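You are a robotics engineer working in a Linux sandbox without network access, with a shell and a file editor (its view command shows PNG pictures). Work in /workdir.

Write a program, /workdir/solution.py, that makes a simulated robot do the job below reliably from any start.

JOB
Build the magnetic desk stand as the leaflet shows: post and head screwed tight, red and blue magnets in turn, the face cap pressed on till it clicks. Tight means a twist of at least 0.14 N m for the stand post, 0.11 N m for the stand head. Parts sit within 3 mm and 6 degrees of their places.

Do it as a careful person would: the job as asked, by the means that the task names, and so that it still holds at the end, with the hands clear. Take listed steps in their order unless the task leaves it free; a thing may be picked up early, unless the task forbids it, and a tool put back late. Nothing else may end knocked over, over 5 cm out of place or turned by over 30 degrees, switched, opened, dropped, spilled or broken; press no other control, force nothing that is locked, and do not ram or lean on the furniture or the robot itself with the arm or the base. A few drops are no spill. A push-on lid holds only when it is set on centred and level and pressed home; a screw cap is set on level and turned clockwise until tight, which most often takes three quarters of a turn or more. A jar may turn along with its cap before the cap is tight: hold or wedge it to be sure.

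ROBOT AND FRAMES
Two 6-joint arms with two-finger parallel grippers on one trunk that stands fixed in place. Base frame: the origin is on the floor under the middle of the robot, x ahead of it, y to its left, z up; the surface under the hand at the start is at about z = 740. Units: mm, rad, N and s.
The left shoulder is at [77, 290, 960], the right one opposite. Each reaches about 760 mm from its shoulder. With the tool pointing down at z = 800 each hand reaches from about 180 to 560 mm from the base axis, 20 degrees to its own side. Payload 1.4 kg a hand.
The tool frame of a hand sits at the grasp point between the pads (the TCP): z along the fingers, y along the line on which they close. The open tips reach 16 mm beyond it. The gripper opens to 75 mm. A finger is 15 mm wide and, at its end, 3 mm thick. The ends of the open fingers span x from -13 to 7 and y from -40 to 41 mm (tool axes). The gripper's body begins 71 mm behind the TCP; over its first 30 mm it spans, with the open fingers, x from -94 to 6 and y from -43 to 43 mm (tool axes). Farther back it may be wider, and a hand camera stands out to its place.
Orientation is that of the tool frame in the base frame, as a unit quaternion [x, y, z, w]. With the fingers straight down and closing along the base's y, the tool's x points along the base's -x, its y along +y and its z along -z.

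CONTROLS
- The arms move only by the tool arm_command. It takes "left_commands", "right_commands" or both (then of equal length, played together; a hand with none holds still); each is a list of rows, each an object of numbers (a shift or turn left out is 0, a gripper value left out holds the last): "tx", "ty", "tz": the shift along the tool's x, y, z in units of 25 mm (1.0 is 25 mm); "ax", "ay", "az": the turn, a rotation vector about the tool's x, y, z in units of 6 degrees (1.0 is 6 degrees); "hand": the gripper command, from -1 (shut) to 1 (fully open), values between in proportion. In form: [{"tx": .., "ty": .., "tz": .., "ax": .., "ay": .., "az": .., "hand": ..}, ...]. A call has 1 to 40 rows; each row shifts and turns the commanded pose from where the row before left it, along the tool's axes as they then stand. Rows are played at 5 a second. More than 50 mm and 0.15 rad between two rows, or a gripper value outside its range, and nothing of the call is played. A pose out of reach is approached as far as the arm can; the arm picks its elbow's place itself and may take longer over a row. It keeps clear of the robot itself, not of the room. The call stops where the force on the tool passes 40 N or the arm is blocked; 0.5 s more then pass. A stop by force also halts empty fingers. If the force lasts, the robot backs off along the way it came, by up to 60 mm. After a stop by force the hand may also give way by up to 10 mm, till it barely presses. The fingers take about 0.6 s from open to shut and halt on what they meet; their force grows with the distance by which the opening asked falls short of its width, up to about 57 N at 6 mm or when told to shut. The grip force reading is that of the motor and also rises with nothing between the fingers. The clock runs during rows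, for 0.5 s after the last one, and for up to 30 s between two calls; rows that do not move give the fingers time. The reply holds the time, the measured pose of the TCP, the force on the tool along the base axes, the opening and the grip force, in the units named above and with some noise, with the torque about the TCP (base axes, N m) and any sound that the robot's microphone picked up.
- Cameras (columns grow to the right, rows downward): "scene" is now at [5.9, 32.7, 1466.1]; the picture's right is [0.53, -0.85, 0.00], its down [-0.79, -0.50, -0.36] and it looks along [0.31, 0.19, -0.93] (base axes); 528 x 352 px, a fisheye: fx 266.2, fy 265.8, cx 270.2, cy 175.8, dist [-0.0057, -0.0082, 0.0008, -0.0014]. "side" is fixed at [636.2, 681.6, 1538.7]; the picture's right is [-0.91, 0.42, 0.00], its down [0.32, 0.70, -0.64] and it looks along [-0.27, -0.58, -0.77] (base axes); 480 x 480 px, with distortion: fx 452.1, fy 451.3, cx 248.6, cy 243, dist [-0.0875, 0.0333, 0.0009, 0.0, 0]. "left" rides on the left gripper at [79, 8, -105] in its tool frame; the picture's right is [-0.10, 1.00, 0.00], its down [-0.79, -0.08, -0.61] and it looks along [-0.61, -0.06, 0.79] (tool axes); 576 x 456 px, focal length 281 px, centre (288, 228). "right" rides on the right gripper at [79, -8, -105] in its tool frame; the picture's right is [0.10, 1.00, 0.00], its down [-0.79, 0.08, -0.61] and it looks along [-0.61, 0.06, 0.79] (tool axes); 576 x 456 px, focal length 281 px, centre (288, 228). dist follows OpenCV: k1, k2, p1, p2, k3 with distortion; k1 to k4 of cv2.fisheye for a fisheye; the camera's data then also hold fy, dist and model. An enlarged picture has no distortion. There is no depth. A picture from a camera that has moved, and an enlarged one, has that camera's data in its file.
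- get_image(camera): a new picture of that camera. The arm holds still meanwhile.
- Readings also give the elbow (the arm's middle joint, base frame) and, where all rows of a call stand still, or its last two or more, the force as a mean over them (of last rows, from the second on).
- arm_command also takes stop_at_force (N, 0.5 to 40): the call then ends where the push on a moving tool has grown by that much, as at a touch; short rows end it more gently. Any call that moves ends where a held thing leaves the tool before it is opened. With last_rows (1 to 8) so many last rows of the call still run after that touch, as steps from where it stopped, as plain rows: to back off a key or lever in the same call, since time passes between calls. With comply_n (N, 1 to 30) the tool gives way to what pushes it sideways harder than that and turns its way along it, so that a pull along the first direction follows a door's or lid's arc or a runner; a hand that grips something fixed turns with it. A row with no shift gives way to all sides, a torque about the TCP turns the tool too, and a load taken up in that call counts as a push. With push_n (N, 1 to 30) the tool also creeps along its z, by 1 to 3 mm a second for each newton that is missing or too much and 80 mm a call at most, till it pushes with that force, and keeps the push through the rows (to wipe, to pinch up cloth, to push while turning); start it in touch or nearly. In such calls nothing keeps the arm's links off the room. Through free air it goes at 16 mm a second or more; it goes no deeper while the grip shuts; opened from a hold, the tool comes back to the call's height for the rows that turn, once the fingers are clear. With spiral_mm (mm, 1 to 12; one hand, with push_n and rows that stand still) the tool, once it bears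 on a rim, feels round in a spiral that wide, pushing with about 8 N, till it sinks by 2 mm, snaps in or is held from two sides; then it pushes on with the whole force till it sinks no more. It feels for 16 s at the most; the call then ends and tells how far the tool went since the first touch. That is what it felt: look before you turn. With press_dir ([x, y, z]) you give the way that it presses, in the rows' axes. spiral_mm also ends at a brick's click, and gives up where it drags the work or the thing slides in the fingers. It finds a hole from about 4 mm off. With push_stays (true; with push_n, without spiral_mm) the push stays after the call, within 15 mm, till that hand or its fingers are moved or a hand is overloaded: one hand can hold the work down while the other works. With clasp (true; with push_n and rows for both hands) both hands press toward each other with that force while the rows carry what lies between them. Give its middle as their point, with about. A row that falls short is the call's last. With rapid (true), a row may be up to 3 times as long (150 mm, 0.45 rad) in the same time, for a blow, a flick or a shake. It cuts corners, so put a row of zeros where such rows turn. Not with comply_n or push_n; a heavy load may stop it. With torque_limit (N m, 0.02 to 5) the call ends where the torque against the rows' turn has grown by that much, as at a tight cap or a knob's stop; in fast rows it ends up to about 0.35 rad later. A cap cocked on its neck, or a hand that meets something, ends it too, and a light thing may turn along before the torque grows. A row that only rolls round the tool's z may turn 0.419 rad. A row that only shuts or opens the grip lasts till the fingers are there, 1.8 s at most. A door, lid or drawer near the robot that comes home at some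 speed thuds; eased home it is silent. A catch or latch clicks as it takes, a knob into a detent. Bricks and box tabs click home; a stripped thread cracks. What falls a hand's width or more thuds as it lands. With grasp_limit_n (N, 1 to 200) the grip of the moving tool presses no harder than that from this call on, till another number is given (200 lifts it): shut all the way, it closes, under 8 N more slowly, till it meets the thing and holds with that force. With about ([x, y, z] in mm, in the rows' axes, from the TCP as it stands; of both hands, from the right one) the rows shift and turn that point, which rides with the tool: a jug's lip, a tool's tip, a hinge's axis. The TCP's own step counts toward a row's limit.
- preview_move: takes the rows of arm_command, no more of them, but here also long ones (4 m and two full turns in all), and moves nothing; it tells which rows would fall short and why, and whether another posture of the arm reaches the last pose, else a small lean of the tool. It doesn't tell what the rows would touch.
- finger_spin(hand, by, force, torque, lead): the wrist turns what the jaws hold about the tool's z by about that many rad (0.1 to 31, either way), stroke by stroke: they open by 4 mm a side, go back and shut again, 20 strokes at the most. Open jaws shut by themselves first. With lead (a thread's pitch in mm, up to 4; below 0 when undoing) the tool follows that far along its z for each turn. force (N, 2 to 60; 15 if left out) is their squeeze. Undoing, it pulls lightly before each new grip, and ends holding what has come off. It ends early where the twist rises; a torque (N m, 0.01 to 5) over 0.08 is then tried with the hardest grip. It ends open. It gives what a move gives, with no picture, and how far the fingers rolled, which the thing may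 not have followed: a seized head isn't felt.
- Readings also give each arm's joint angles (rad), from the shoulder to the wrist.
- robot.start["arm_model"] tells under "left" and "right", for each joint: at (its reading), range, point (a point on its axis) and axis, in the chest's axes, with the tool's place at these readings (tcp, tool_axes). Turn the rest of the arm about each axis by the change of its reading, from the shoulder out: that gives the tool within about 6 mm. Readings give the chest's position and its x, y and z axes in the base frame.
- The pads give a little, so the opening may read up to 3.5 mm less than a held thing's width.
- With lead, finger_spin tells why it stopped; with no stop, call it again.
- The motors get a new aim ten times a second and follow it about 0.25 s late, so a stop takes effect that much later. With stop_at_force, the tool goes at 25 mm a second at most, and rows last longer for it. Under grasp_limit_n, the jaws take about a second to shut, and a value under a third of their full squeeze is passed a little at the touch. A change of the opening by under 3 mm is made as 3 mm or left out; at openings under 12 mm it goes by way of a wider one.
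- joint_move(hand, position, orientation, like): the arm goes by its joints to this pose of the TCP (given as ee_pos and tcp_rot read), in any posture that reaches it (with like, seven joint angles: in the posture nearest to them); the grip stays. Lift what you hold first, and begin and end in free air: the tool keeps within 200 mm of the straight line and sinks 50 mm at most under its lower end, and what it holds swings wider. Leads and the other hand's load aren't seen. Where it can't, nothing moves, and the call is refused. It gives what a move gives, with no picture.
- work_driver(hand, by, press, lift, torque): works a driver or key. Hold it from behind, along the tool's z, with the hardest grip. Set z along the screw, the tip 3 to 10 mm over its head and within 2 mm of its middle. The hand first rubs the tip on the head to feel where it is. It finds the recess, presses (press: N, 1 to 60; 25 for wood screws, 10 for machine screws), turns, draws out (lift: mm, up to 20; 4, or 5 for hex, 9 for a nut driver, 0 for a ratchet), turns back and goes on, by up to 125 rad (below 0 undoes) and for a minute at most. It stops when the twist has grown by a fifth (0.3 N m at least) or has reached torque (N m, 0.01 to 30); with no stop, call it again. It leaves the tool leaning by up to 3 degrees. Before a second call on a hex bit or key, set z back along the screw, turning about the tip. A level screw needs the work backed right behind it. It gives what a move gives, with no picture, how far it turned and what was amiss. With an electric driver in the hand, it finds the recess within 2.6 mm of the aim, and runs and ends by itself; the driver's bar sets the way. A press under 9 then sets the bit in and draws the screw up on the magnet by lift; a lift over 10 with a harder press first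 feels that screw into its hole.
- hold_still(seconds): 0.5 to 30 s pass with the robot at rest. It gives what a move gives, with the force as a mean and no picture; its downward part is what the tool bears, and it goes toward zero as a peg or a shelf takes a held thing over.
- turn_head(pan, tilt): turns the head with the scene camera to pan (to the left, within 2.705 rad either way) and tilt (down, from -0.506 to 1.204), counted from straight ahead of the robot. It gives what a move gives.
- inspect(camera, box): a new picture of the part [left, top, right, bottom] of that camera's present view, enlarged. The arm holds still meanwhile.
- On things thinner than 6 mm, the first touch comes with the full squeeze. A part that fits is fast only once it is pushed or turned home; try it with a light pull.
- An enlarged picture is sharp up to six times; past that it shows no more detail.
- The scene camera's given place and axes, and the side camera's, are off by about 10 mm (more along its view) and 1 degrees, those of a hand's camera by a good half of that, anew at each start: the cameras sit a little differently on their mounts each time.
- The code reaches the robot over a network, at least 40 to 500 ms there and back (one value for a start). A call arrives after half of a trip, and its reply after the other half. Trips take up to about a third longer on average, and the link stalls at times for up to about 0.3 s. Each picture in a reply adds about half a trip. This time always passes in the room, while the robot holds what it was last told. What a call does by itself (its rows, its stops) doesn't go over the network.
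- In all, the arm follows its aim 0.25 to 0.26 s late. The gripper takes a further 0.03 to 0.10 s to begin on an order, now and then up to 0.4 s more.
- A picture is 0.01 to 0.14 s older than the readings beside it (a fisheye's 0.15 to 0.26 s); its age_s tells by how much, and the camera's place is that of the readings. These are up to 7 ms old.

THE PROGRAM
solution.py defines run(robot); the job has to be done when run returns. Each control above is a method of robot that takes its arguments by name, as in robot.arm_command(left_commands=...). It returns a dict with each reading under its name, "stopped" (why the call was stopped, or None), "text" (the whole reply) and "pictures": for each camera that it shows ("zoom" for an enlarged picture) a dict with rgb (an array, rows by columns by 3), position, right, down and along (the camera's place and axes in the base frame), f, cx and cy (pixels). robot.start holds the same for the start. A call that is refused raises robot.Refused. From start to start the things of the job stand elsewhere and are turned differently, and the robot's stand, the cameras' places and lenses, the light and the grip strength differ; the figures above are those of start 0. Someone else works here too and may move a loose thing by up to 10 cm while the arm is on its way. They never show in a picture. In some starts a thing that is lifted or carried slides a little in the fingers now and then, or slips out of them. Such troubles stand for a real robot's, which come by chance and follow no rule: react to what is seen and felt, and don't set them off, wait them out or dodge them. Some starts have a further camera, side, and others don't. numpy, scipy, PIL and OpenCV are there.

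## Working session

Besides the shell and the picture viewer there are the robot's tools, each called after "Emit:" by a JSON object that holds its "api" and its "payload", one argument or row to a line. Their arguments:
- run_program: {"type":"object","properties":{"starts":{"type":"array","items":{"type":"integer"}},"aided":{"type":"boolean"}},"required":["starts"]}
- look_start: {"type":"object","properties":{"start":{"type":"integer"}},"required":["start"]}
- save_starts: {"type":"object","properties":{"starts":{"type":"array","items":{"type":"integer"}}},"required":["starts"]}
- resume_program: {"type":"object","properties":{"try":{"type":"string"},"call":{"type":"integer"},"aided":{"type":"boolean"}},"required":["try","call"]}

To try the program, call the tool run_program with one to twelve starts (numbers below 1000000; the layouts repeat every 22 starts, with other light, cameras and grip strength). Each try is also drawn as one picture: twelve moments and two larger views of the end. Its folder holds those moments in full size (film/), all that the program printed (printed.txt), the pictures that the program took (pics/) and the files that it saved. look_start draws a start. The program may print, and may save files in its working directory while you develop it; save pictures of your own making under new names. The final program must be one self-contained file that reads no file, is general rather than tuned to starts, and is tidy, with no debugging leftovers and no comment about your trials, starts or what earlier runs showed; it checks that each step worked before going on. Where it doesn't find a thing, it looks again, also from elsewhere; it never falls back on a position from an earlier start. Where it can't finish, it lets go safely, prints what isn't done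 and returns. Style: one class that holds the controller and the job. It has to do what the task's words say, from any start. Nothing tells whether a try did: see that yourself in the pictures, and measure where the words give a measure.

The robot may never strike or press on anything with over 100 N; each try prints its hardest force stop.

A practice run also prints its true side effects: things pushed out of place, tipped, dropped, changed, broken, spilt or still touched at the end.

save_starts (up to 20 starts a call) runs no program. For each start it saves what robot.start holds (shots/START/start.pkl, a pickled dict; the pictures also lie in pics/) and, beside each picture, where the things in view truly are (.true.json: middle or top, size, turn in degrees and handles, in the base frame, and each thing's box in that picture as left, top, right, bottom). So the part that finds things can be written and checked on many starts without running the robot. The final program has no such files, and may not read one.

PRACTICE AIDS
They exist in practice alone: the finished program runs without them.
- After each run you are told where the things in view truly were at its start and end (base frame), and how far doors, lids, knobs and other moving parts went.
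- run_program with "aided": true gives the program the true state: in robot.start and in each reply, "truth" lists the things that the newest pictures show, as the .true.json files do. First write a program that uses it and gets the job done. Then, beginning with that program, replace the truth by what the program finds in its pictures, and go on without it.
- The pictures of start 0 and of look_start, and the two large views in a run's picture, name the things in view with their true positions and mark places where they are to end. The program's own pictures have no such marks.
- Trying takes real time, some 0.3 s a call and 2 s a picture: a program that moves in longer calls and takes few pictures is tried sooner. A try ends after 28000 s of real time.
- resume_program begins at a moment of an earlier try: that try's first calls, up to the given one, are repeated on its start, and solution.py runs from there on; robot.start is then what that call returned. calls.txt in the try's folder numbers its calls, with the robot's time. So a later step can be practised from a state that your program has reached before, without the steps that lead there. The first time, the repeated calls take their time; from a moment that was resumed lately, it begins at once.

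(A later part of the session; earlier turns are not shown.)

```bash
cd /workdir && cat src/50_pick.py
```

```text
    # ------------------------------------------------------------ choosing a grip

    def awkwardness(self, hand, T, width, solids):
        """How tight the room is around the tool at T and above it, how strained the arm and how poor its view."""
        a = self.solve(hand, T)
        if not self.within_reach(hand, a, 0.12, width):
            return math.inf
        for head in () if self.on_stand(T, 40) else self.built("head"):
            solids = solids + placed([BERTH], head["pose"])
        balls = moved_balls(T, arm_balls(hand, a, width))
        room = gaps(np.vstack([balls + (0, 0, lift, 0) for lift in (0, 12, 30, 60, 110)]), solids)
        if room.min() < -0.5:
            return math.inf
        strain = np.maximum(np.r_[1.0 - a[2], a[2] - 2.45, np.abs(a[3:]) - (1.25, 0.9, 1.5), 3 * (T[2, 2] + 0.72)], 0)
        eye = (T @ self.lens[hand])[:3, 3]
        blind = hidden(0.35 * eye + 0.65 * apply(T, [TIPS]), eye, BODY + [s for s, r in zip(solids, room) if r < 60])[0]
        unlucky = sum(np.linalg.norm(offset(T, P) / np.repeat((120, 0.6), 3)) < 1 for P in self.mishaps)
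        return float(np.sum(np.maximum(7 - room, 0) ** 2) / 4 + 100 * strain @ strain + 2 * (a[4] ** 2 + a[5] ** 2) +
                     40 * blind + 3 * unlucky ** 2)

    def best_turn(self, hand, kind, pose, pitch, width, solids, lean=0.0):
        """The least awkward of the grips around a part at pose: its cost and its yaw.

        With lean, the part is tipped by that much about the line on which the fingers close."""
        yaws = np.arange(0, 360, 180 if kind == "ballast" else 10) * DEG
        grips = [tipped(kind, pose, yaw, lean) @ grip_pose(kind, yaw, pitch) for yaw in yaws]
        return min((self.awkwardness(hand, T, width, solids), yaw) for T, yaw in zip(grips, yaws))

    def plan(self, part, seat, leans=(0,)):
        """The best way to take a part and set it at seat."""
        kind, grip = part["kind"], GRIPS[part["kind"]]
        there = self.obstacles([part])
        best = Way(math.inf, part)
        for degrees, hand, pose in itertools.product(sorted(range(-60, 66, 5), key=lambda d: abs(d - 10)), SIDE,
                                                     namings(kind, part["pose"])):
            pitch, cost = degrees * DEG, ((degrees - 10) / 9) ** 2 + (hand not in self.out)
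            if cost < best.cost:
                here = there + placed(SHAPES[kind]["solids"], pose)
                more, yaw = self.best_turn(hand, kind, pose, pitch, gape(kind, pose), here)
                cost += more
            for lean in np.sign(pitch) * np.radians(leans) if cost < best.cost else ():
                more, final = self.best_turn(hand, kind, seat, pitch, grip.width + 4, there, lean)
                if cost + more + 40 * lean ** 2 < best.cost:
                    turn = frame(R=rot_z(final - yaw))
                    best = Way(cost + more + 40 * lean ** 2, part, pose, hand, grip_pose(kind, yaw, pitch),
                               tipped(kind, seat, final, lean) @ turn, seat @ turn)
        return best

    def plan_relay(self, part, seat):
        """The best way to stand a part up on the mat, rated by the harder of that and of taking it on to its seat."""
        kind, best = part["kind"], Way(math.inf, part)
        hands = sorted(SIDE, key=lambda h: np.linalg.norm(seat[:3, 3] - arm_base(h)))
        for spot in (spot for hand in hands for spot in self.free_spots(hand, span_of(kind) + 8)[::9][:8]):
            way = self.plan(part, frame(spot), LEANS.get(kind, (0,)))
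            if way.cost - 25 < best.cost:       # it takes less skill than putting a part in
                cost = max(way.cost - 25, self.plan({**part, "pose": way.rest}, seat).cost)
                best = way._replace(cost=cost) if cost < best.cost else best
            if best.cost < AWKWARD:
                break
        return best

    def grip_from_above(self, part):
        """The least awkward grip across a part that has fallen over: its cost, the hand and the tool's pose."""
        kind, grip, pose = part["kind"], GRIPS[part["kind"]], part["pose"]
        under, solids = apply(pose, (0, 0, grip.middle)) - grip.middle * UP, self.obstacles()
        yaws = range(0, 360, 15 if SHAPES[kind] is MAGNET else 180)
        best = math.inf, None, None
        for slide, yaw, pitch, hand in itertools.product((0, -3, 3, -6, -8, -10, -12), yaws, range(-40, 45, 5), SIDE):
            cost = slide ** 2 / 5 + wrap(yaw, 90) ** 2 / 70 + abs(pitch) / 10
            if cost < best[0]:
                T = frame(under, rot_z(heading(pose[:3, 2]) + yaw * DEG)) @ frame((slide, 0, 0))
                T = T @ grip_pose(kind, 0, pitch * DEG, min(grip.height, grip.middle - 3.5))
                cost += self.awkwardness(hand, T, gape(kind, pose), solids)
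                best = (cost, hand, T) if cost < best[0] else best
        return best

    def plan_shift(self, part):
        """The best way to lift a part that has fallen over as it lies, and lay it down where it can be stood up."""
        kind, grip, pose, best = part["kind"], GRIPS[part["kind"]], part["pose"], Way(math.inf, part)
        cost, hand, T = self.grip_from_above(part)
        if hand is None:
            return best
        hold, middle, solids = inverse(pose) @ T, middle_of(kind, pose), self.obstacles()
        under = np.r_[middle[:2], part_points(kind, pose)[:, 2].min()]
        for spot, turn in itertools.product(self.free_spots(hand, span_of(kind) + 30)[::9][:4], (0, 45, -45, 90, -90)):
            goal = shifted(turned(pose, rot_z(turn * DEG), middle), spot - under)
            both = cost + self.awkwardness(hand, goal @ hold, grip.width + 12, solids)
            if max(both - 25, AWKWARD) < best.cost:
                both = max(both, self.plan({**part, "pose": goal}, frame(spot), LEANS.get(kind, (0,))).cost)
                best = Way(both - 25, part, pose, hand, hold, goal, goal) if both - 25 < best.cost else best
        return best

    def detour(self, direct, seat):
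        """A way over the mat that is much less awkward than the direct way to a seat, or None."""
        way = self.plan_relay(direct.part, seat)
        if tilt_of(direct.part["pose"]) > 25 * DEG:
            shift = self.plan_shift(direct.part)
            way = shift if shift.cost < way.cost - 15 else way
        return way if way.cost < direct.cost - 15 else None

    # ------------------------------------------------------------ picking up and setting down

    def other_lies(self, kind, pose):
        """Groups of poses that are hard to tell from this one from afar."""
        if kind not in COLOURS:
            turned_round = turned(pose, rot_z(math.pi), apply(pose, 42 * UP))
            return [[turned_round]] if kind == "post" and tilt_of(pose) > 60 * DEG else []
        under = frame(middle_of(kind, pose) * (1, 1, 0) + UP * part_points(kind, pose)[:, 2].min())
        cocked = [[tipped(kind, under, yaw * DEG, 28 * DEG)] for yaw in range(0, 360, 45) if self.on_stand(pose)]
        return [[under @ T for T in sum(rests(kind), [])]] + cocked

    def see_part(self, hand, part, doubt):
        """Measure a loose part's pose through the hand's camera."""
        kind, shape, old = part["kind"], SHAPES[part["kind"]], part["pose"]
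        view = self.screened(self.look(hand, part_points(kind, old), doubt + 4), part)
        fits, rate = [], functools.partial(rated, view, kind, taken=[p["pose"] for p in self.built(kind)])
        for wide, deep in ((doubt, 0), (doubt + 8, MAT - TABLE)):       # by the pallet's rim, it may be on it or off it
            prior = spread(wide, wide, 4 + deep, 5, 5, 10)
            fits += [find_shape(view, shape, poses, wide, prior, deep, rate=rate)
                     for poses in [[old]] + (self.other_lies(kind, old) if doubt > 10 else [])]
            seen, info, share = max(fits, key=lambda fit: fit[2] + 0.05 * (fit is fits[0] and kind in COLOURS))
            if share > LEAST_SHARE[kind] + 0.12:
                break
        if share < LEAST_SHARE[kind]:
            self.parts = [p for p in self.parts if p is not part]
            self.misses.append(part)
            raise Trouble("the %s is not where it was" % kind)
        moved = middle_of(kind, seen) - middle_of(kind, old)
        if part.pop("charted", False) and np.linalg.norm(moved) < 7:
            seen = self.learn(view, seen, info, shifted(seen, -moved), (1.5, 1.5, 1.5, 90, 90, 90))
        rest = self.settled(view, kind, seen)
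        if self.on_stand(old) or not 0 < abs(rest[2, 3] - seen[2, 3]) < 7:
            rest = seen
        elif abs(rest[2, 2]) > 0.9999:
            seen = self.learn(view, seen, info, rest, (50, 50, 0.5, 0.6, 0.6, 90))
            prior = self.settled(view, kind, seen), spread(9, 9, 0.6, 0.3, 0.3, 9)
            rest = fit_shape(self.screened(view, part), shape, seen, prior, (4, 3, 2))[0]
        else:
            rest = shifted(rest, (seen[:3, 3] - rest[:3, 3]) / 2)
        part["pose"] = like(kind, rest, old)

    def see_held(self, hand, doubt, also=np.zeros((0, 3))):
        """Measure how the held part lies in the fingers, where it may have slid. Returns the view."""
        part = self.held
        shape, held = SHAPES[part["kind"]], self.tool(hand) @ part["grasp"]
        points = np.r_[part_points(part["kind"], held), also]
        view = self.screened(self.look(hand, points[np.abs(points[:, 2] - held[2, 3]) < 70], max(doubt, 4)), part)
        turn = np.kron(np.eye(2), part["grasp"][:3, :3])
        seen, _, share = find_shape(view, shape, [held], doubt, turn.T @ spread(1.0, 0.3, 0.7, 0.7, 2, 0.7) @ turn)
        slid, _, more = find_shape(view, shape, [held], 8, turn.T @ spread(4, 0.3, 4, 1, 8, 1) @ turn, deep=6)
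        if max(share, more) < min(LEAST_SHARE[part["kind"]] + 0.05, 0.35):
            raise Trouble("the %s is not seen in the hand" % part["kind"])
        part["grasp"] = inverse(self.tool(hand)) @ (slid if more > share + 0.08 else seen)
        return view

    def on_stand(self, pose, within=30):
        return self.foot is not None and np.linalg.norm((pose - self.foot["pose"])[:2, 3]) < within

    def approach(self, way):
        """Hover over a part and look at it; tells whether it lies so that the planned grip still fits."""
        part, hand, width = way.part, way.hand, gape(way.part["kind"], way.pose)
        part["pose"] = way.pose
        self.travel(hand, self.above(hand, way.pose @ way.hold, TIPS, self.rise_over(way)), max(width, 40))
        self.see_part(hand, part, 14)
        return (np.linalg.norm(offset(way.pose, part["pose"])[3:]) < 12 * DEG and
                self.awkwardness(hand, part["pose"] @ way.hold, width, self.obstacles()) < math.inf)

    @staticmethod
    def rise_over(way):
        """How far over its grip the tool has to be for the fingertips to be well clear of the part."""
        kind, pose = way.part["kind"], way.part["pose"]
        return part_points(kind, pose)[:, 2].max() - apply(pose @ way.hold, TIPS)[2] + 20

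    def pick(self, way):
        part, hand = way.part, way.hand
        kind, grip = part["kind"], GRIPS[part["kind"]]

        def goal(lift=0.0):
            return shifted(part["pose"] @ way.hold, lift * UP)

        over = self.rise_over(way) - 10
        self.steer(hand, self.above(hand, goal(), TIPS, over), pace=10, width=gape(kind, way.pose))
        self.trim(hand, goal(over), TIPS, 1.2, 4.0)
        self.glide(hand, goal(2), TIPS)
        self.see_part(hand, part, 4)
        self.trim(hand, goal(), TIPS, 0.7, 1.0)
        self.set_jaws(hand, 0, grip.squeeze)
        if not -4.5 < self.opening(hand) - grip.width < (1.5 if way.rest[2, 2] > 0.99 else 5):
            self.misses.append(part)
            raise Trouble("the fingers did not close on the %s" % kind)
        grasp = inverse(self.tool(hand)) @ part["pose"]
        middle = apply(grasp, (0, 0, grip.middle))
        axis = np.argmax(np.abs(grasp[1, :3]))      # the pads have centred the part and turned it square to them
        if kind == "ballast" or abs(grasp[1, 2]) > 0.72:
            across = grasp[:3, axis] * np.sign(grasp[1, axis])
        else:
            across = np.cross(grasp[:3, 2], np.cross((0, 1, 0), grasp[:3, 2]))
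        part["grasp"] = shifted(turned(grasp, rot_between(across, (0, 1, 0)), middle), (0, -middle[1], 0))
        self.held = part
        self.glide(hand, shifted(self.tool(hand), (60 if self.on_stand(way.pose) else 25) * UP), TIPS)

    def let_go(self, hand, play, rise):
        part = self.held
        part["pose"] = self.tool(hand) @ part["grasp"]
        self.play(hand, [self.slack(hand)], rest=1)
        self.set_jaws(hand, GRIPS[part["kind"]].width + 2 * play)
        self.held = None
        self.glide(hand, shifted(self.tool(hand), rise * UP), TIPS)

    def set_down(self, hand, goal, rest):
        """Put the held part on the mat at goal and let it go, to come to rest."""
        part = self.held
        self.travel(hand, self.above(hand, goal @ inverse(part["grasp"]), TIPS, 22))
        with contextlib.suppress(Trouble):      # it has to be put down even if it is not made out
            self.see_held(hand, 6)
        T = goal @ inverse(part["grasp"])
        self.steer(hand, self.above(hand, T, TIPS, 15), pace=10)
        self.glide(hand, shifted(T, -4 * UP), TIPS, 4, touching=True)
        for _ in range(2):
            if self.height_over(hand, T, TIPS) > 1.5 and self.now[hand + "_wrist_force"][2] < 2.5:
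                self.sink(hand, self.height_over(hand, T, TIPS) + 5)
        self.let_go(hand, 6, np.ptp(part_points(part["kind"], goal)[:, 2]) + 15)
        part["pose"] = shifted(rest, (part["pose"] - goal)[:3, 3] * (1, 1, 0))

    def relay(self, way):
        if way.hand and self.approach(way):
            self.pick(way)
            self.set_down(way.hand, way.goal, way.rest)

    def hover(self, place, swing=0.0):
        """Bring the camera of the nearest hand that can do so over a place. Returns that hand."""
        hands = sorted(SIDE, key=lambda h: np.linalg.norm(place - arm_base(h)))
        for (turn, pitch), hand in itertools.product(((swing, 0), (0, 30 * DEG)), hands):
            a = self.stance(hand, place, 170, turn, pitch)
            if a is not None:
                self.travel(hand, a, 75)
                return hand
        raise Trouble("no hand can look there")

    def fetch(self, step):
        """Take up a part for a step. Returns the hand, the part's guide, and its seat on that guide."""
        for swing in np.radians((0, 40, -40) * 3):
            if not self.loose(step.kind):
                self.search(step.kind)
            (guide, seat), ways = self.seat_for(step), []
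            for part in sorted(self.loose(step.kind), key=lambda p: distance(step.kind, p["pose"], guide["pose"])):
                if all(way.cost > 6 for way in ways):
                    ways.append(self.plan(part, guide["pose"] @ seat))
            way = min(ways, key=lambda w: w.cost)
            detours = (self.detour(w, guide["pose"] @ seat) for w in ways if w.cost == way.cost > AWKWARD)
            detour = next(filter(None, detours), None)
            if detour:
                self.relay(detour)
            elif way.cost == math.inf:
                self.see_part(self.hover(middle_of(step.kind, way.part["pose"]), swing), way.part, 14)
            elif self.approach(way):
                self.pick(way)
                return way.hand, guide, inverse(guide["pose"]) @ way.goal
        raise Trouble("the %s cannot be taken" % step.kind)

    # ------------------------------------------------------------ putting in

    def see_stand(self, view, guide, doubt, but=None, leaning=False):
        """Measure a built-in part's pose. The stand is loose on the mat, so all of it is taken to have moved along.

        An arm that is leaning on the stand bends, so that the camera's height is less sure."""
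        old, shown = guide["pose"], [p for p in self.built() if p is not but]
        stand = joined([(SHAPES[p["kind"]], inverse(old) @ p["pose"]) for p in shown])
        firm = spread(1, 1, 3, 0.5, 0.5, 3) if leaning else spread(doubt / 2, doubt / 2, 0.8, 0.3, 0.3, 3)
        poses = [shifted(old, -bend * UP) for bend in ((0, 1.5, 3) if leaning else (0,))]
        pose, _, share = find_shape(self.screened(view, *shown), stand, poses, doubt, firm)
        if doubt > 50 or share < (0.7 if guide["kind"] == "head" else 0.45):
            turns = [pose @ frame(R=rot_z(a * DEG)) for a in (range(0, 360, 8) if doubt > 50 else range(-25, 31, 5))]
            other, _, more = find_shape(view, stand, turns, min(doubt + 8, 25), firm)
            pose, share = (other, more) if more > share + 0.08 else (pose, share)
        if share < 0.35:
            raise Trouble("the stand is not seen")
        move = frame((*pose[:2, 3], 0), rot_z(offset(old, pose)[5])) @ frame((*-old[:2, 3], 0))
        for part in self.built():
            part["pose"] = move @ part["pose"]
        return fit_shape(self.screened(view, guide), SHAPES[guide["kind"]], pose,
                         (pose, spread(0.5, 0.5, 0.5, 0.2, 0.2, 1)), (3, 2))[0]

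    def watch(self, hand, guide, seat, doubt, leaning=False):
        """Look at the held part and at the part it goes onto. Returns the seat, given on that part, as it is seen."""
        view = self.see_held(hand, doubt, part_points(guide["kind"], guide["pose"]))
        return self.see_stand(view, guide, doubt + 5, leaning=leaning) @ seat

    def insert(self, hand, step, guide, seat):
        """Lower the held part into or onto its guide, till it is in by more than a chamfer."""
        part = self.held
        at = guide["pose"] @ seat

        def goal(height, aside=0.0):
            away = unit((at[:3, 3] - (self.tool(hand) @ self.lens[hand])[:3, 3]) * (1, 1, 0))
            return shifted(at @ frame((0, 0, height)) @ inverse(part["grasp"]), aside * away)

        def tip():
            return part["grasp"][:3, 3]

        self.travel(hand, self.above(hand, goal(step.entry), tip(), step.clear + 14 - step.entry))
        at = self.watch(hand, guide, seat, 6)
        stood = guide["pose"][:3, 3]
        for aside in (0, -0.8, 0.6):      # the camera judges distance least well
            self.glide(hand, goal(step.hover), tip())
            self.trim(hand, goal(step.entry), tip(), 0.6)
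            at = self.watch(hand, guide, seat, 2)
            self.trim(hand, goal(step.entry - 0.5, aside), tip(), 0.25)
            self.sink(hand, self.height_over(hand, goal(step.entry - 9), tip()))
            for _ in range(3):
                at = self.watch(hand, guide, seat, 2, leaning=True)
                height = self.height_over(hand, goal(0), tip())
                astray = np.linalg.norm(offset(at, self.tool(hand) @ part["grasp"])[:2])
                if height < step.inside and astray < step.inside + 1:
                    return at
                if astray > 5:
                    break
                self.wiggle(hand, goal(0), tip(), max(height - step.inside + 0.5, 1.6))
                if self.height_over(hand, goal(0), tip()) > max(height - 1.5, step.inside):
                    break
            self.glide(hand, shifted(self.tool(hand), (22 + max(step.entry - height, 0)) * UP), TIPS)
            at = self.watch(hand, guide, seat, 6)
            if np.linalg.norm(guide["pose"][:3, 3] - stood) > 12:
                break
        raise Trouble("the %s does not go in" % part["kind"])

    def seat_for(self, step):
        """The part that guides a step's part, and the first of its seats that is still free."""
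        (guide,), taken = self.built(step.guide), [p["seat"][:2, 3] for p in self.built(step.kind)]
        free = [xy for xy in SEATS.get(step.kind, [(0, 0)]) if all(np.linalg.norm(xy - other) > 9 for other in taken)]
        return guide, frame((*free[0], step.height))

    def sits(self, hand, part, guide, seat, within=2.0):
        """Tell whether a part that was let go has come to lie in its seat."""
        kind, shape = part["kind"], SHAPES[part["kind"]]
        part["pose"] = guide["pose"] @ seat
        points = np.r_[part_points(kind, part["pose"]), part_points(guide["kind"], guide["pose"])]
        view = self.look(hand, points[np.abs(points[:, 2] - part["pose"][2, 3]) < 70], 6)
        at = self.see_stand(view, guide, 7, part) @ seat
        poses = [at @ frame((0, 0, rise)) for rise in (0, 3, 6, 9)]
        self.screened(view, part)
        fits = [fit_shape(view, shape, T, (T, spread(1, 1, 1.5, 2, 2, 5)), (7, 5, 3, 2)) for T in poses]
        seen, _, share = max(fits, key=lambda fit: fit[2] + 0.04 * (fit is fits[0]))
        askew, _, more = find_shape(view, shape, poses[1:2], 10, spread(6, 6, 4, 10, 10, 10))
        seen, share = (askew, more) if more > share + 0.15 else (seen, share)
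        part["pose"] = guide["pose"] @ seat @ inverse(at) @ seen
        miss, ray = seen[:3, 3] - at[:3, 3], unit(at[:3, 3] - view["pose"][:3, 3])
        miss -= 0.7 * ray * (miss @ ray)
        return share > 0.35 and np.linalg.norm(miss) < within and tilt_of(inverse(at) @ seen) < 5 * DEG

    def confirm(self, hand, part, guide, seat, within=2.0):
        """Make sure that a part is in its seat; if it does not seem so, look again from other sides."""
        for swing in (None, 35, -35):
            a = swing and self.stance(hand, (guide["pose"] @ seat)[:3, 3], 170, swing * DEG, 15 * DEG)
            if a is not None:
                self.travel(hand, a, 60)
            if self.sits(hand, part, guide, seat, within):
                return
        raise Trouble("the %s does not sit right" % part["kind"])

    def room_to_open(self, hand):
        """How far each finger should leave the held part, so as to brush neither it nor its neighbours."""
        def room(play):
            balls = moved_balls(self.tool(hand), gripper_balls(GRIPS[self.held["kind"]].width + 2 * play))
            return min(play / 2, clearance(balls, self.obstacles()) + play / 4)

        return max((4, 3, 2), key=room)

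    def place(self, step):
        hand, guide, seat = self.fetch(step)
        part, self.clicked = self.held, False
        at = self.insert(hand, step, guide, seat)
        self.glide(hand, at @ frame((0, 0, -3)) @ inverse(part["grasp"]), part["grasp"][:3, 3], 4, touching=True)
        self.let_go(hand, self.room_to_open(hand), 25)
        self.confirm(hand, part, guide, seat, 2 if step.kind in COLOURS else 2.6)
        part["built"], part["seat"] = True, seat
```

```bash
cd /workdir && cat src/60_screw.py src/70_job.py src/90_run.py; cat dev/base.py dev/t8.py dev/t9.py
```

```text
    # ------------------------------------------------------------ screwing and pressing

    def moment_about(self, hand, point):
        lever = (self.tool(hand)[:3, 3] - point) / 1000
        return self.now[hand + "_moment"] + np.cross(lever, self.now[hand + "_wrist_force"])

    def swing(self, hand, T, axis, start, end, push=0.0):
        """Lead the tool about an upright axis from one angle to another, both counted from T, pushing down.

        While it pushes it braces, as far as it can: a grip gives way about the line on which it closes."""
        turns = np.linspace(start, end, int(abs(end - start) / (0.07 if push else 0.12)) + 2)
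        path = np.array([self.solve(hand, turned(T, rot_z(turn), axis)) for turn in turns])
        ways = np.clip(np.gradient(path, axis=0) / (abs(turns[1] - turns[0]) + 1e-9) / 0.02, -1, 1)
        aims = []
        for a, way, turn in zip(path, ways, turns):
            facing = rot_z(turn) @ np.cross(T[:3, 1], UP)
            brace = facing * (facing @ self.brace if push else 0)
            aims.append(self.lead(hand, a, way) + self.pressing(hand, a, axis, -push * UP, brace))
        self.play(hand, aims, rest=1)

    def plan_strokes(self, hand, part, height):
        """How good a hand is for working on top of the stand, its pitch, and the yaws between which it can turn."""
        kind, place = part["kind"], frame(part["pose"][:3, 3])
        solids = self.obstacles(self.built())
        middle = heading(place[:3, 3] - arm_base(hand))
        ways = []
        for degrees in range(15, 56, 5):
            def easy(yaw):
                T = place @ grip_pose(kind, yaw, degrees * DEG, height)
                a = self.solve(hand, T)
                return (self.within_reach(hand, a, 0.2) and a[2] > 0.9 and
                        clearance(moved_balls(T, arm_balls(hand, a, 75)), solids) > 15)

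            first, last = (len(list(itertools.takewhile(easy, middle + side * np.arange(0, 51, 5) * DEG))) - 1
                           for side in (1, -1))
            worth = first + last - degrees / 2 + (hand in self.out) - 100 * (first + last < 8)
            ways.append((worth, hand, degrees * DEG, middle + 5 * DEG * first, middle - 5 * DEG * last))
        return max(ways)

    def see_screw(self, hand, part, guide):
        """Measure where a part that is being screwed stands; returns that, and how high it is on its guide."""
        points = np.r_[part_points(part["kind"], part["pose"]), part_points(guide["kind"], guide["pose"])]
        view = self.look(hand, points[np.abs(points[:, 2] - part["pose"][2, 3]) < 60], 8)
        below = self.see_stand(view, guide, 14, part)
        expected = below @ inverse(guide["pose"]) @ part["pose"]
        poses = [expected @ frame(R=rot_z(a * DEG)) for a in range(0, 60 if part["kind"] == "head" else 1, 10)]
        seen, _, share = max((fit_shape(self.screened(view, part), SHAPES[part["kind"]], T,
                                        (T, spread(0.7, 0.7, 1.5, 0.5, 0.5, 10)), (9, 6, 4, 3, 2)) for T in poses),
                             key=lambda fit: fit[2])
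        if share < 0.35:
            raise Trouble("the %s is not seen on the %s" % (part["kind"], guide["kind"]))
        height = offset(below, seen)[2]
        part["pose"] = frame(guide["pose"][:3, 3] + height * UP, rot_z(heading(seen[:3, 0])))
        return seen, height - SCREWS[part["kind"]].home

    def stroke(self, hand, part, T, axis, span, step, push, enough):
        """Turn the gripped part clockwise in steps, by span or till the last two twists read are enough.

        The hand presses down so that the loose foot does not turn along, and braces against what would tip it onto
        its rim. Returns the turn and the twists."""
        axis = np.r_[axis[:2], T[2, 3] - 10]
        twists, turn, inside = [], 0.0, apply(inverse(T), axis)
        while turn < span - 1e-6 and not (len(twists) > 1 and np.mean(twists[-2:]) > enough):
            start, turn = turn, min(turn + step, span)
            self.swing(hand, T, axis, -start, -turn, push)
            moment, facing = self.moment_about(hand, (*axis[:2], MAT)), np.cross(self.tool(hand)[:3, 1], UP)
            self.brace = limited(self.brace + 0.5 * facing * (facing @ moment), 1.0)
            twists += [moment[2]] * (2 if moment[2] > enough + 0.1 else 1)
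            if np.linalg.norm((apply(self.tool(hand), inside) - axis)[:2]) > 5 + 0.3 * push:
                break       # the stand has begun to roll away
        part["pose"] = part["pose"] @ frame(R=rot_z(-turn))
        self.play(hand, [self.slack(hand)], rest=1)
        return turn, twists

    def tighten(self, step):
        """Run a part down its thread in long strokes, then pull it tight in short ones that cannot tip the stand."""
        kind, (part,), (guide,), screw = step.kind, self.built(step.kind), self.built(step.guide), SCREWS[step.kind]
        worth, hand, pitch, first, last = max(self.plan_strokes(hand, part, screw.height) for hand in SIDE)
        if worth < -50:
            raise Trouble("no hand can turn the %s" % kind)

        def grip(pose, yaw):
            return frame(pose[:3, 3]) @ grip_pose(kind, yaw, pitch, screw.height)

        width, middle = min(GRIPS[kind].width + 24, 75), (first + last) / 2
        over = part_balls(kind)[:, 2].max() - screw.height + 15
        self.travel(hand, self.above(hand, grip(part["pose"], middle), TIPS, over), width)
        seen, left = self.see_screw(hand, part, guide)
        self.glide(hand, grip(seen, middle), TIPS)
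        yaw, idle, snug, margin, self.brace = middle, [0.06] * 3, False, 0.09, np.zeros(3)
        for _ in range(int(6 * 2 * math.pi / (first - last)) + 10):
            start = middle + 15 * DEG if snug else first
            self.swing(hand, grip(seen, start), seen[:3, 3], yaw - start, 0)
            seen, left = self.see_screw(hand, part, guide)
            self.trim(hand, grip(seen, start), TIPS, 1.2, 3)
            self.set_jaws(hand, 0)
            if not -4.5 < self.opening(hand) - GRIPS[kind].width < 1.5:
                raise Trouble("the fingers did not close on the %s" % kind)
            friction = np.median(idle)      # the twist read while the thread runs free is the arm's own
            if snug:
                way = 36 * DEG, 3 * DEG, 22, friction + screw.twist + margin
            else:
                way = first - last, (first - last) / 3 if left > 1.0 else 12 * DEG, 15, friction + 0.06
            turn, twists = self.stroke(hand, part, grip(seen, start), seen[:3, 3], *way)
            yaw = start - turn
            self.set_jaws(hand, width)
            reached = np.mean(twists[-2:])
            if snug and reached > way[-1]:
                break
            if snug and reached > friction + screw.twist:
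                margin = max(margin - 0.02, 0.035)
            idle += [] if snug else twists
            snug = left < -0.1 or left < 2 and reached > friction + 0.05
        else:
            raise Trouble("the %s does not come tight" % kind)
        _, left = self.see_screw(hand, part, guide)
        self.glide(hand, shifted(self.tool(hand), over * UP), TIPS)
        if left > 2:
            raise Trouble("the %s has jammed on its thread" % kind)
        part["pose"][2, 3], part["fast"] = guide["pose"][2, 3] + screw.home, True

    def press(self, step):
        """Press the cap home with the shut fingertips, harder and harder till it clicks."""
        (part,), (guide,) = self.built(step.kind), self.built(step.guide)
        _, hand, pitch, first, last = max(self.plan_strokes(hand, part, CAP_TOP) for hand in SIDE)
        grip = grip_pose(step.kind, (first + last) / 2, pitch, CAP_TOP)
        self.travel(hand, self.above(hand, frame(part["pose"][:3, 3]) @ grip, TIPS, 25), 0)
        view = self.look(hand, part_points(step.kind, part["pose"]), 25)
        T = frame(self.see_stand(view, guide, 7)[:3, 3] + step.height * UP) @ grip
        self.glide(hand, shifted(T, 8 * UP), TIPS)
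        self.trim(hand, T, TIPS, 0.8)
        self.sink(hand, self.height_over(hand, T, TIPS) + 2)
        a = self.angles(hand)
        for push in (7, 12, 17, 22, 26, 30):
            if not self.clicked:
                aim = self.lead(hand, a, SHOULDER) + self.pressing(hand, a, apply(T, TIPS), -push * UP)
                self.play(hand, [aim], rest=3)
        self.play(hand, [self.slack(hand)], rest=1)
        self.glide(hand, shifted(T, 30 * UP), TIPS)
        part["built"] = part["fast"] = self.clicked
        if not self.clicked:
            raise Trouble("the cap does not click")

    # ------------------------------------------------------------ the job

    def release(self):
        """After a mishap: put down what is still held and lift the hands clear."""
        for hand in sorted(self.out):
            if self.held and self.opening(hand) > GRIPS[self.held["kind"]].width - 5:
                self.put_aside(hand)
            elif self.held:
                self.parts = [p for p in self.parts if p is not self.held]
                self.held = None
            else:
                self.play(hand, [self.slack(hand)], rest=1)
                self.set_jaws(hand, min(self.opening(hand) + 12, 75))
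            self.back_off(hand)

    def back_off(self, hand):
        """Lift the hand. Close to the robot's body it goes back the way it came instead."""
        if body_room(hand, self.angles(hand), self.opening(hand)) < 15:
            self.steer(hand, self.waypoint[hand], pace=8)
        else:
            self.glide(hand, shifted(self.tool(hand), 45 * UP), TIPS)

    def put_aside(self, hand):
        part, kind = self.held, self.held["kind"]
        self.back_off(hand)
        solids, width = self.obstacles(), GRIPS[kind].width + 12
        spots = self.free_spots(hand, span_of(kind) + 8)[::7][:6]
        lies = [np.eye(3)] + [part["pose"][:3, :3]] * (tilt_of(part["pose"]) > 25 * DEG)
        poses = [shifted(resting(kind, rot_z(yaw * DEG) @ R), spot)
                 for R in lies for spot in spots for yaw in range(0, 360, 15)]
        goal = min(poses, key=lambda T: self.awkwardness(hand, T @ inverse(part["grasp"]), width, solids))
        self.set_down(hand, goal, goal)

    def persist(self, action, *details):
        """Do something, and try it again after a mishap."""
        self.mishaps, self.misses = [], []
        for attempt in range(8):
            try:
                if attempt:
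                    self.release()
                    self.survey()
                return action(*details)
            except (Trouble, self.robot.Refused, np.linalg.LinAlgError) as trouble:
                last = trouble
                self.mishaps += [self.tool(hand) for hand in self.out]
        raise Trouble(str(last))

    def make_room(self):
        """Move those magnets aside that a hand could not take later without brushing the stand."""
        for part in self.loose("red") + self.loose("blue"):
            if self.on_stand(part["pose"], ELBOW_ROOM):
                self.relay(self.plan_relay(part, shifted(self.foot["pose"], POCKET_HEIGHT * UP)))

    def check_magnets(self):
        """Make sure that all magnets still sit in their pockets before the cap hides them."""
        (head,) = self.built("head")
        if not any(self.on_stand(cap["pose"]) for cap in self.loose("cap")):
            hand = self.hover(head["pose"][:3, 3] + 25 * UP)
            for part in self.built("red") + self.built("blue"):
                part["built"] = False
                self.confirm(hand, part, head, part["seat"])
                part["built"] = True

    def steps_left(self):
        done = [p["kind"] for p in self.built() if p["kind"] not in (*SCREWS, "cap") or p.get("fast")]
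        return [step for i, step in enumerate(STEPS) if STEPS[:i + 1].count(step) > done.count(step.kind)]

    def advance(self):
        """Do the next step of the leaflet, or what is left of it."""
        step = self.steps_left()[0]
        if len(self.built(step.kind)) < STOCK[step.kind]:
            if step.kind == "post" and not self.mishaps:
                self.make_room()
            if step.kind == "cap":
                self.check_magnets()
            self.place(step)
        if step.kind in SCREWS:
            self.tighten(step)
        if step.kind == "cap":
            self.press(step)

    def withdraw(self):
        for hand in sorted(self.out):
            self.park(hand)

    def run(self):
        try:
            self.persist(self.survey)
            for hand in ("right", "left"):
                self.persist(self.calibrate, hand)
            self.place_platform()
            for _ in range(2 * len(STEPS)):
                if self.steps_left():
                    self.persist(self.advance)
        except Trouble as trouble:
            print("Stopped because %s." % trouble)
        left = [step.kind for step in self.steps_left()]
        print("Not done: %s." % ", ".join(left) if left else "The desk stand is built.")
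        for action in (self.release, self.withdraw) if left else (self.withdraw,):
            try:
                action()
            except (Trouble, self.robot.Refused) as trouble:
                print("The hands are not clear: %s." % trouble)


def run(robot):
    DeskStandJob(robot).run()

import pickle,time,os,sys
np.set_printoptions(precision=2,suppress=True,linewidth=200)
KIND={'stand foot':'foot','ballast weight':'ballast','foot cover':'cover','trim ring':'ring','stand post':'post','stand head':'head','red magnet':'red','blue magnet':'blue','face cap':'cap'}
LOG=open('log.txt','w')
def say(*a):
    LOG.write(' '.join(('%.2f'%x if isinstance(x,float) else str(x)) for x in a)+'\n');LOG.flush()
VIEWS=[];_fit=fit_shape;_make=make_view
os.makedirs('v',exist_ok=True)
def retire(v):
    if 'rgb' not in v:return
    im=v['rgb'].copy()
    for i,((n,T,s,px,_),col) in enumerate(zip(v['fits'].values(),[(255,0,255),(255,255,0),(0,255,255),(255,128,0)]*20)):
        for p in px: cv2.circle(im,tuple(np.round(p*16).astype(int)),10,col,-1,cv2.LINE_AA,4)
        cv2.putText(im,'%s %.2f'%(n,s),(5,30+16*i),0,.5,col)
    cv2.imwrite('v/%03d.jpg'%v['n'],im[...,::-1])
    pickle.dump({**{k:x for k,x in v.items() if k not in('lab','edges','maps','rgb')},'png':cv2.imencode('.png',v['rgb'])[1]},open('v/%03d.pkl'%v['n'],'wb'))
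    for k in('lab','edges','maps','rgb','screens'):v.pop(k,None)
def make_view(p,pose):
    v=_make(p,pose);v['n']=len(VIEWS);v['fits']={};VIEWS.append(v)
    for o in VIEWS[:-3]:retire(o)
    return v
def name_of(shape):
    return next((k for k,s in SHAPES.items() if s is shape),'stand' if 'pieces' in shape else 'other')
def fit_shape(view,shape,T,prior,*a,**k):
    r=_fit(view,shape,T,prior,*a,**k);n=name_of(shape)
    if 'fits' in view:
        key=(n,tuple(np.round(prior[0][:2,3]/25)) if n in('red','ballast') else 0)
        if r[2]>view['fits'].get(key,(0,0,-1))[2]:view['fits'][key]=(n,r[0],r[2],seen_edges(view,shape,r[0],7)[1],list(view['screens']))
    return r
WR=[]
def dump(j):
    pickle.dump(WR,open('wr.pkl','wb'))
    for v in VIEWS:retire(v)
class Spy:
    def __init__(s,r):s.r=r;s.start=r.start;s.Refused=r.Refused;s.n=0
    def __getattr__(s,k):
        f=getattr(s.r,k)
        def g(**kw):
            s.n+=1;r=f(**kw);s.last=r
            t=[l for l in r['text'].split('\n') if any(w in l.lower() for w in('sound','click','thud','crack','heard','short','stopped'))]
            if t or r.get('stopped'):say('  !call',s.n,k,r.get('stopped'),t)
            return r
        return g
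STATE=('aim','lag','errors','sightings','lens','out','held','parts','foot','pallet','bench')
def save(j,tag):
    pickle.dump({'call':j.robot.n,**{k:v for k,v in j.__dict__.items() if k not in('robot','now')}},open('state_%s.pkl'%tag,'wb'));say('STATE',tag,'call',j.robot.n)
def load(j,path):
    j.__dict__.update(pickle.load(open(path,'rb')))
def begin(robot,run=None,tag=None):
    global AIDED
    AIDED='truth' in robot.start;robot=Spy(robot)
    if run is None:return DeskStandJob(robot)
    import glob
    j=DeskStandJob.__new__(DeskStandJob);j.robot=robot;load(j,glob.glob('/workdir/runs/%s*/state_%s.pkl'%(run,tag))[0]);robot.n=j.__dict__.pop('call',29)
    j.now=robot.hold_still(seconds=0.5)
    if not hasattr(j,'optics'):j.optics={h:(281.,np.array([576.,456.])) for h in SIDE}
    return j
def true_of(j,kind):
    return [(t['centre'],t['yaw'],t['tilt']) for t in j.robot.last.get('truth',[]) if KIND.get(t['name'])==kind]
def from_truth(j,s):
    sys.path.insert(0,'/workdir/tools');from truth import truth
    for t in truth(s%22):
        c=np.array(t['centre'])
        if t['name']=='desk stand pallet':j.pallet=frame((c[0],c[1],MAT))
        if t['name'] in KIND:
            k=KIND[t['name']];yaw=t['yaw']*DEG+(math.pi/2 if k in('ballast','foot') else 0)
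            j.parts.append(dict(kind=k,pose=frame((c[0],c[1],t['foot_top_z'][0]),rot_z(yaw)),built=k=='foot'))
    j.foot=next(p for p in j.parts if p['kind']=='foot')
    box=lambda lo,hi:hull(apply(j.pallet,corners(lo,hi)))
    j.bench=[box((-210,-900,-300),(700,900,-12)),box((-150,-350,-12),(150,350,0)),hull(apply(j.pallet,[(x,y,z) for y in(-300,370) for x,z in((175,-12),(320,230),(450,230),(450,-12))]))]
def trace(cls,name,after):
    f=getattr(cls,name)
    def g(self,*a,**k):
        n=self.robot.n;r=f(self,*a,**k)
        try:after(self,r,self.robot.n-n,*a,**k)
        except Exception as e:say('trace',name,repr(e))
        return r
    setattr(cls,name,g)
def off(A,B):
    e=offset(A,B);return np.r_[e[:3],e[3:]/DEG]
def woff(A,B):
    return np.r_[B[:3,3]-A[:3,3],rot_log(B[:3,:3]@A[:3,:3].T)/DEG]
def fits():
    v=VIEWS[-1];return 'v%d '%v['n']+' '.join('%s %.2f'%(f[0],f[2]) for f in v['fits'].values())
J=DeskStandJob
trace(J,'trim',lambda j,r,n,h,T,pt,*a,**k:say('   trim',n,r,apply(j.tool(h),pt)-apply(T,pt)) if VERB>1 or n>11 else 0)
trace(J,'see_part',lambda j,r,n,h,p,d,o=():say(' see',fits(),p['pose'][:3,3],'tilt',tilt_of(p['pose'])/DEG) if VERB else 0)
trace(J,'watch',lambda j,r,n,h,g,s,d,**k:say(' watch',fits(),'guide',woff(g['pose']@s,r)[:3],'held',woff(r,j.tool(h)@j.held['grasp']),'grasp',j.held['grasp'][:3,3]) if VERB else 0)
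trace(J,'pick',lambda j,r,n,w:say('PICK',w.part['kind'],w.hand,'cost',float(w.cost),'pitch',round(math.degrees(math.atan2(np.cross(w.hold[:3,1],UP)@w.hold[:3,2],-w.hold[2,2]))),'lean',round(tilt_of(w.goal)/DEG),'at',w.pose[:3,3].round(),'calls',n,'open',j.opening(w.hand),'grasp',w.part['grasp'][:3,3],'#',j.robot.n))
trace(J,'calibrate',lambda j,r,n,h:n and say('CAL',h,len(j.sightings[h]),'res',np.abs([off(k,j.tool(h,a)@rel) for a,rel,k,W in j.sightings[h]]).max(0),'off',j.errors[h][5:11]/DEG,'lens',j.lens[h][:3,3]))
VERB=2
trace(J,'steer',lambda j,r,n,h,goal,free=ALL_JOINTS,*a,**k:say('   steer miss',(j.angles(h)-goal)*free/DEG,'at',goal,'#',j.robot.n) if not k.get('touching') and np.abs((j.angles(h)-goal)*free).max()>1.8*DEG else 0)
VERB=1
trace(J,'play',lambda j,r,n,h,*a,**k:WR.append((h,j.aim[h].copy(),j.angles(h),j.now[h+'_wrist_force'],j.now[h+'_moment'],j.held and j.held['kind'])))
trace(J,'sits',lambda j,r,n,h,p,g,s,w=2:say('SITS',r,p['kind'],fits(),off(g['pose']@s,p['pose']),'foot',j.foot['pose'][:2,3],heading(j.foot['pose'][:3,0])/DEG,true_of(j,'foot')))
def _st(j,r,n,h,p,T,ax,span,step,push,enough):
    cops=[]
    for w in WR[-n:-1][::max(1,(n-1)//3)]:
        P=j.tool(h,w[2]);R=rot_z(heading(np.cross(P[:3,1],UP)));Mf=w[4]+np.cross((P[:3,3]-(*ax[:2],MAT))/1000,w[3])
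        cops.append('%d,%d'%tuple((R.T@np.cross(UP,Mf))[:2]/(w[3][2]+3.5)*1000))
    say(' stroke %d'%(r[0]/DEG),'p%d'%push,' '.join('%d'%(100*t) for t in r[1]),'/%d'%(100*enough),'Fz %d'%WR[-2][3][2],'cop',' '.join(cops),'b',j.brace[:2].round(1),'at',ax[:2].round(1),'left %.1f'%(p['pose'][2,3]-j.built({'post':'foot','head':'post'}[p['kind']])[0]['pose'][2,3]-SCREWS[p['kind']].home),'#',j.robot.n)
trace(J,'stroke',_st)
trace(J,'wiggle',lambda j,r,n,h,T,p,d:say('  wiggle',n,j.held['kind'],'sank %.1f of %.1f'%(forward(h,WR[-n-1][2])[2,3]-forward(h,WR[-1][2])[2,3],d),j.now[h+'_wrist_force']))
trace(J,'press',lambda j,r,n,s:say('PRESSED',n,[w[3] for w in WR[-5:-2]],fits()))
trace(J,'see_screw',lambda j,r,n,h,p,g:say(' screw',fits(),'left',r[1]) if VERB>1 else 0)
trace(J,'plan_strokes',lambda j,r,n,h,p,z:say('strokes',r[0],r[1],np.array(r[2:])/DEG))
_lg=J.let_go
def let_go(j,h,*a):
    p=j.held;say(' release',p['kind'],'z %.1f'%((j.tool(h)@p['grasp'])[2,3]-MAT),j.now[h+'_wrist_force']);_lg(j,h,*a)
J.let_go=let_go
AIDED=False
trace(J,'take_stock',lambda j,r,n,v:say('STOCK v%d'%v['n'],' '.join('%s%s%s'%(p['kind'],tuple(int(x) for x in p['pose'][:2,3]),'t%d'%(tilt_of(p['pose'])/DEG) if tilt_of(p['pose'])>.1 else '') for p in j.loose()).replace(', ',','),'#',j.robot.n))
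trace(J,'set_down',lambda j,r,n,h,p,q:say('SETDOWN',h,p[:3,3],'#',j.robot.n))
class Trouble(RuntimeError):
    def __init__(s,m):super().__init__(m);say('TROUBLE',m,fits() if VIEWS else '')
START=int(os.getcwd().split('start')[-1])
trace(J,'advance',lambda j,r,n:say('BUILT',12-len(j.steps_left()),STEPS[12-len(j.steps_left())].kind,'#',j.robot.n))
trace(J,'calibrate',lambda j,r,n,h:h=='left' and save(j,'cal'))
def run(robot):
    j=begin(robot)
    try:j.run();say('END',j.robot.n)
    finally:dump(j);say('lag',j.lag['left']/DEG,j.lag['right']/DEG,'kick',j.kick['left'].ravel()/DEG)
# forced drops, to test the recovery: (rise, tilt in degrees about the closing line, yaw)
DROPS={49:{'post':(20,30,0)},56:{'post':(20,-25,0),'cap':(50,0,0)},59:{'post':(20,30,60),'head':(50,10,0)},34:{'post':(20,30,-50)},
       44:{'post':(45,0,0),'red':(60,10,0),'ring':(50,20,0)},55:{'post':(20,-25,-60),'ballast':(50,20,0)}}.get(START,{})
_travel=J.travel
def travel(j,h,goal,width=None):
    k=j.held and j.held['kind']
    if k in DROPS:
        rise,tilt,yaw=DROPS.pop(k);T=shifted(j.tool(h),rise*UP)
        T=turned(T,rot_z(yaw*DEG)@rot_exp(-T[:3,1]*tilt*DEG),T[:3,3])
        j.steer(h,np.clip(j.solve(h,T),JOINT_LOW+.05,JOINT_HIGH-.05),pace=15)
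        say('DROP',k,(j.tool(h)@j.held['grasp'])[:3,3].round(),'#',j.robot.n)
        j.set_jaws(h,min(GRIPS[k].width+20,75));j.play(h,[j.slack(h)],rest=5);j.set_jaws(h,0)
        raise Trouble('dropped')
    return _travel(j,h,goal,width)
J.travel=travel
```

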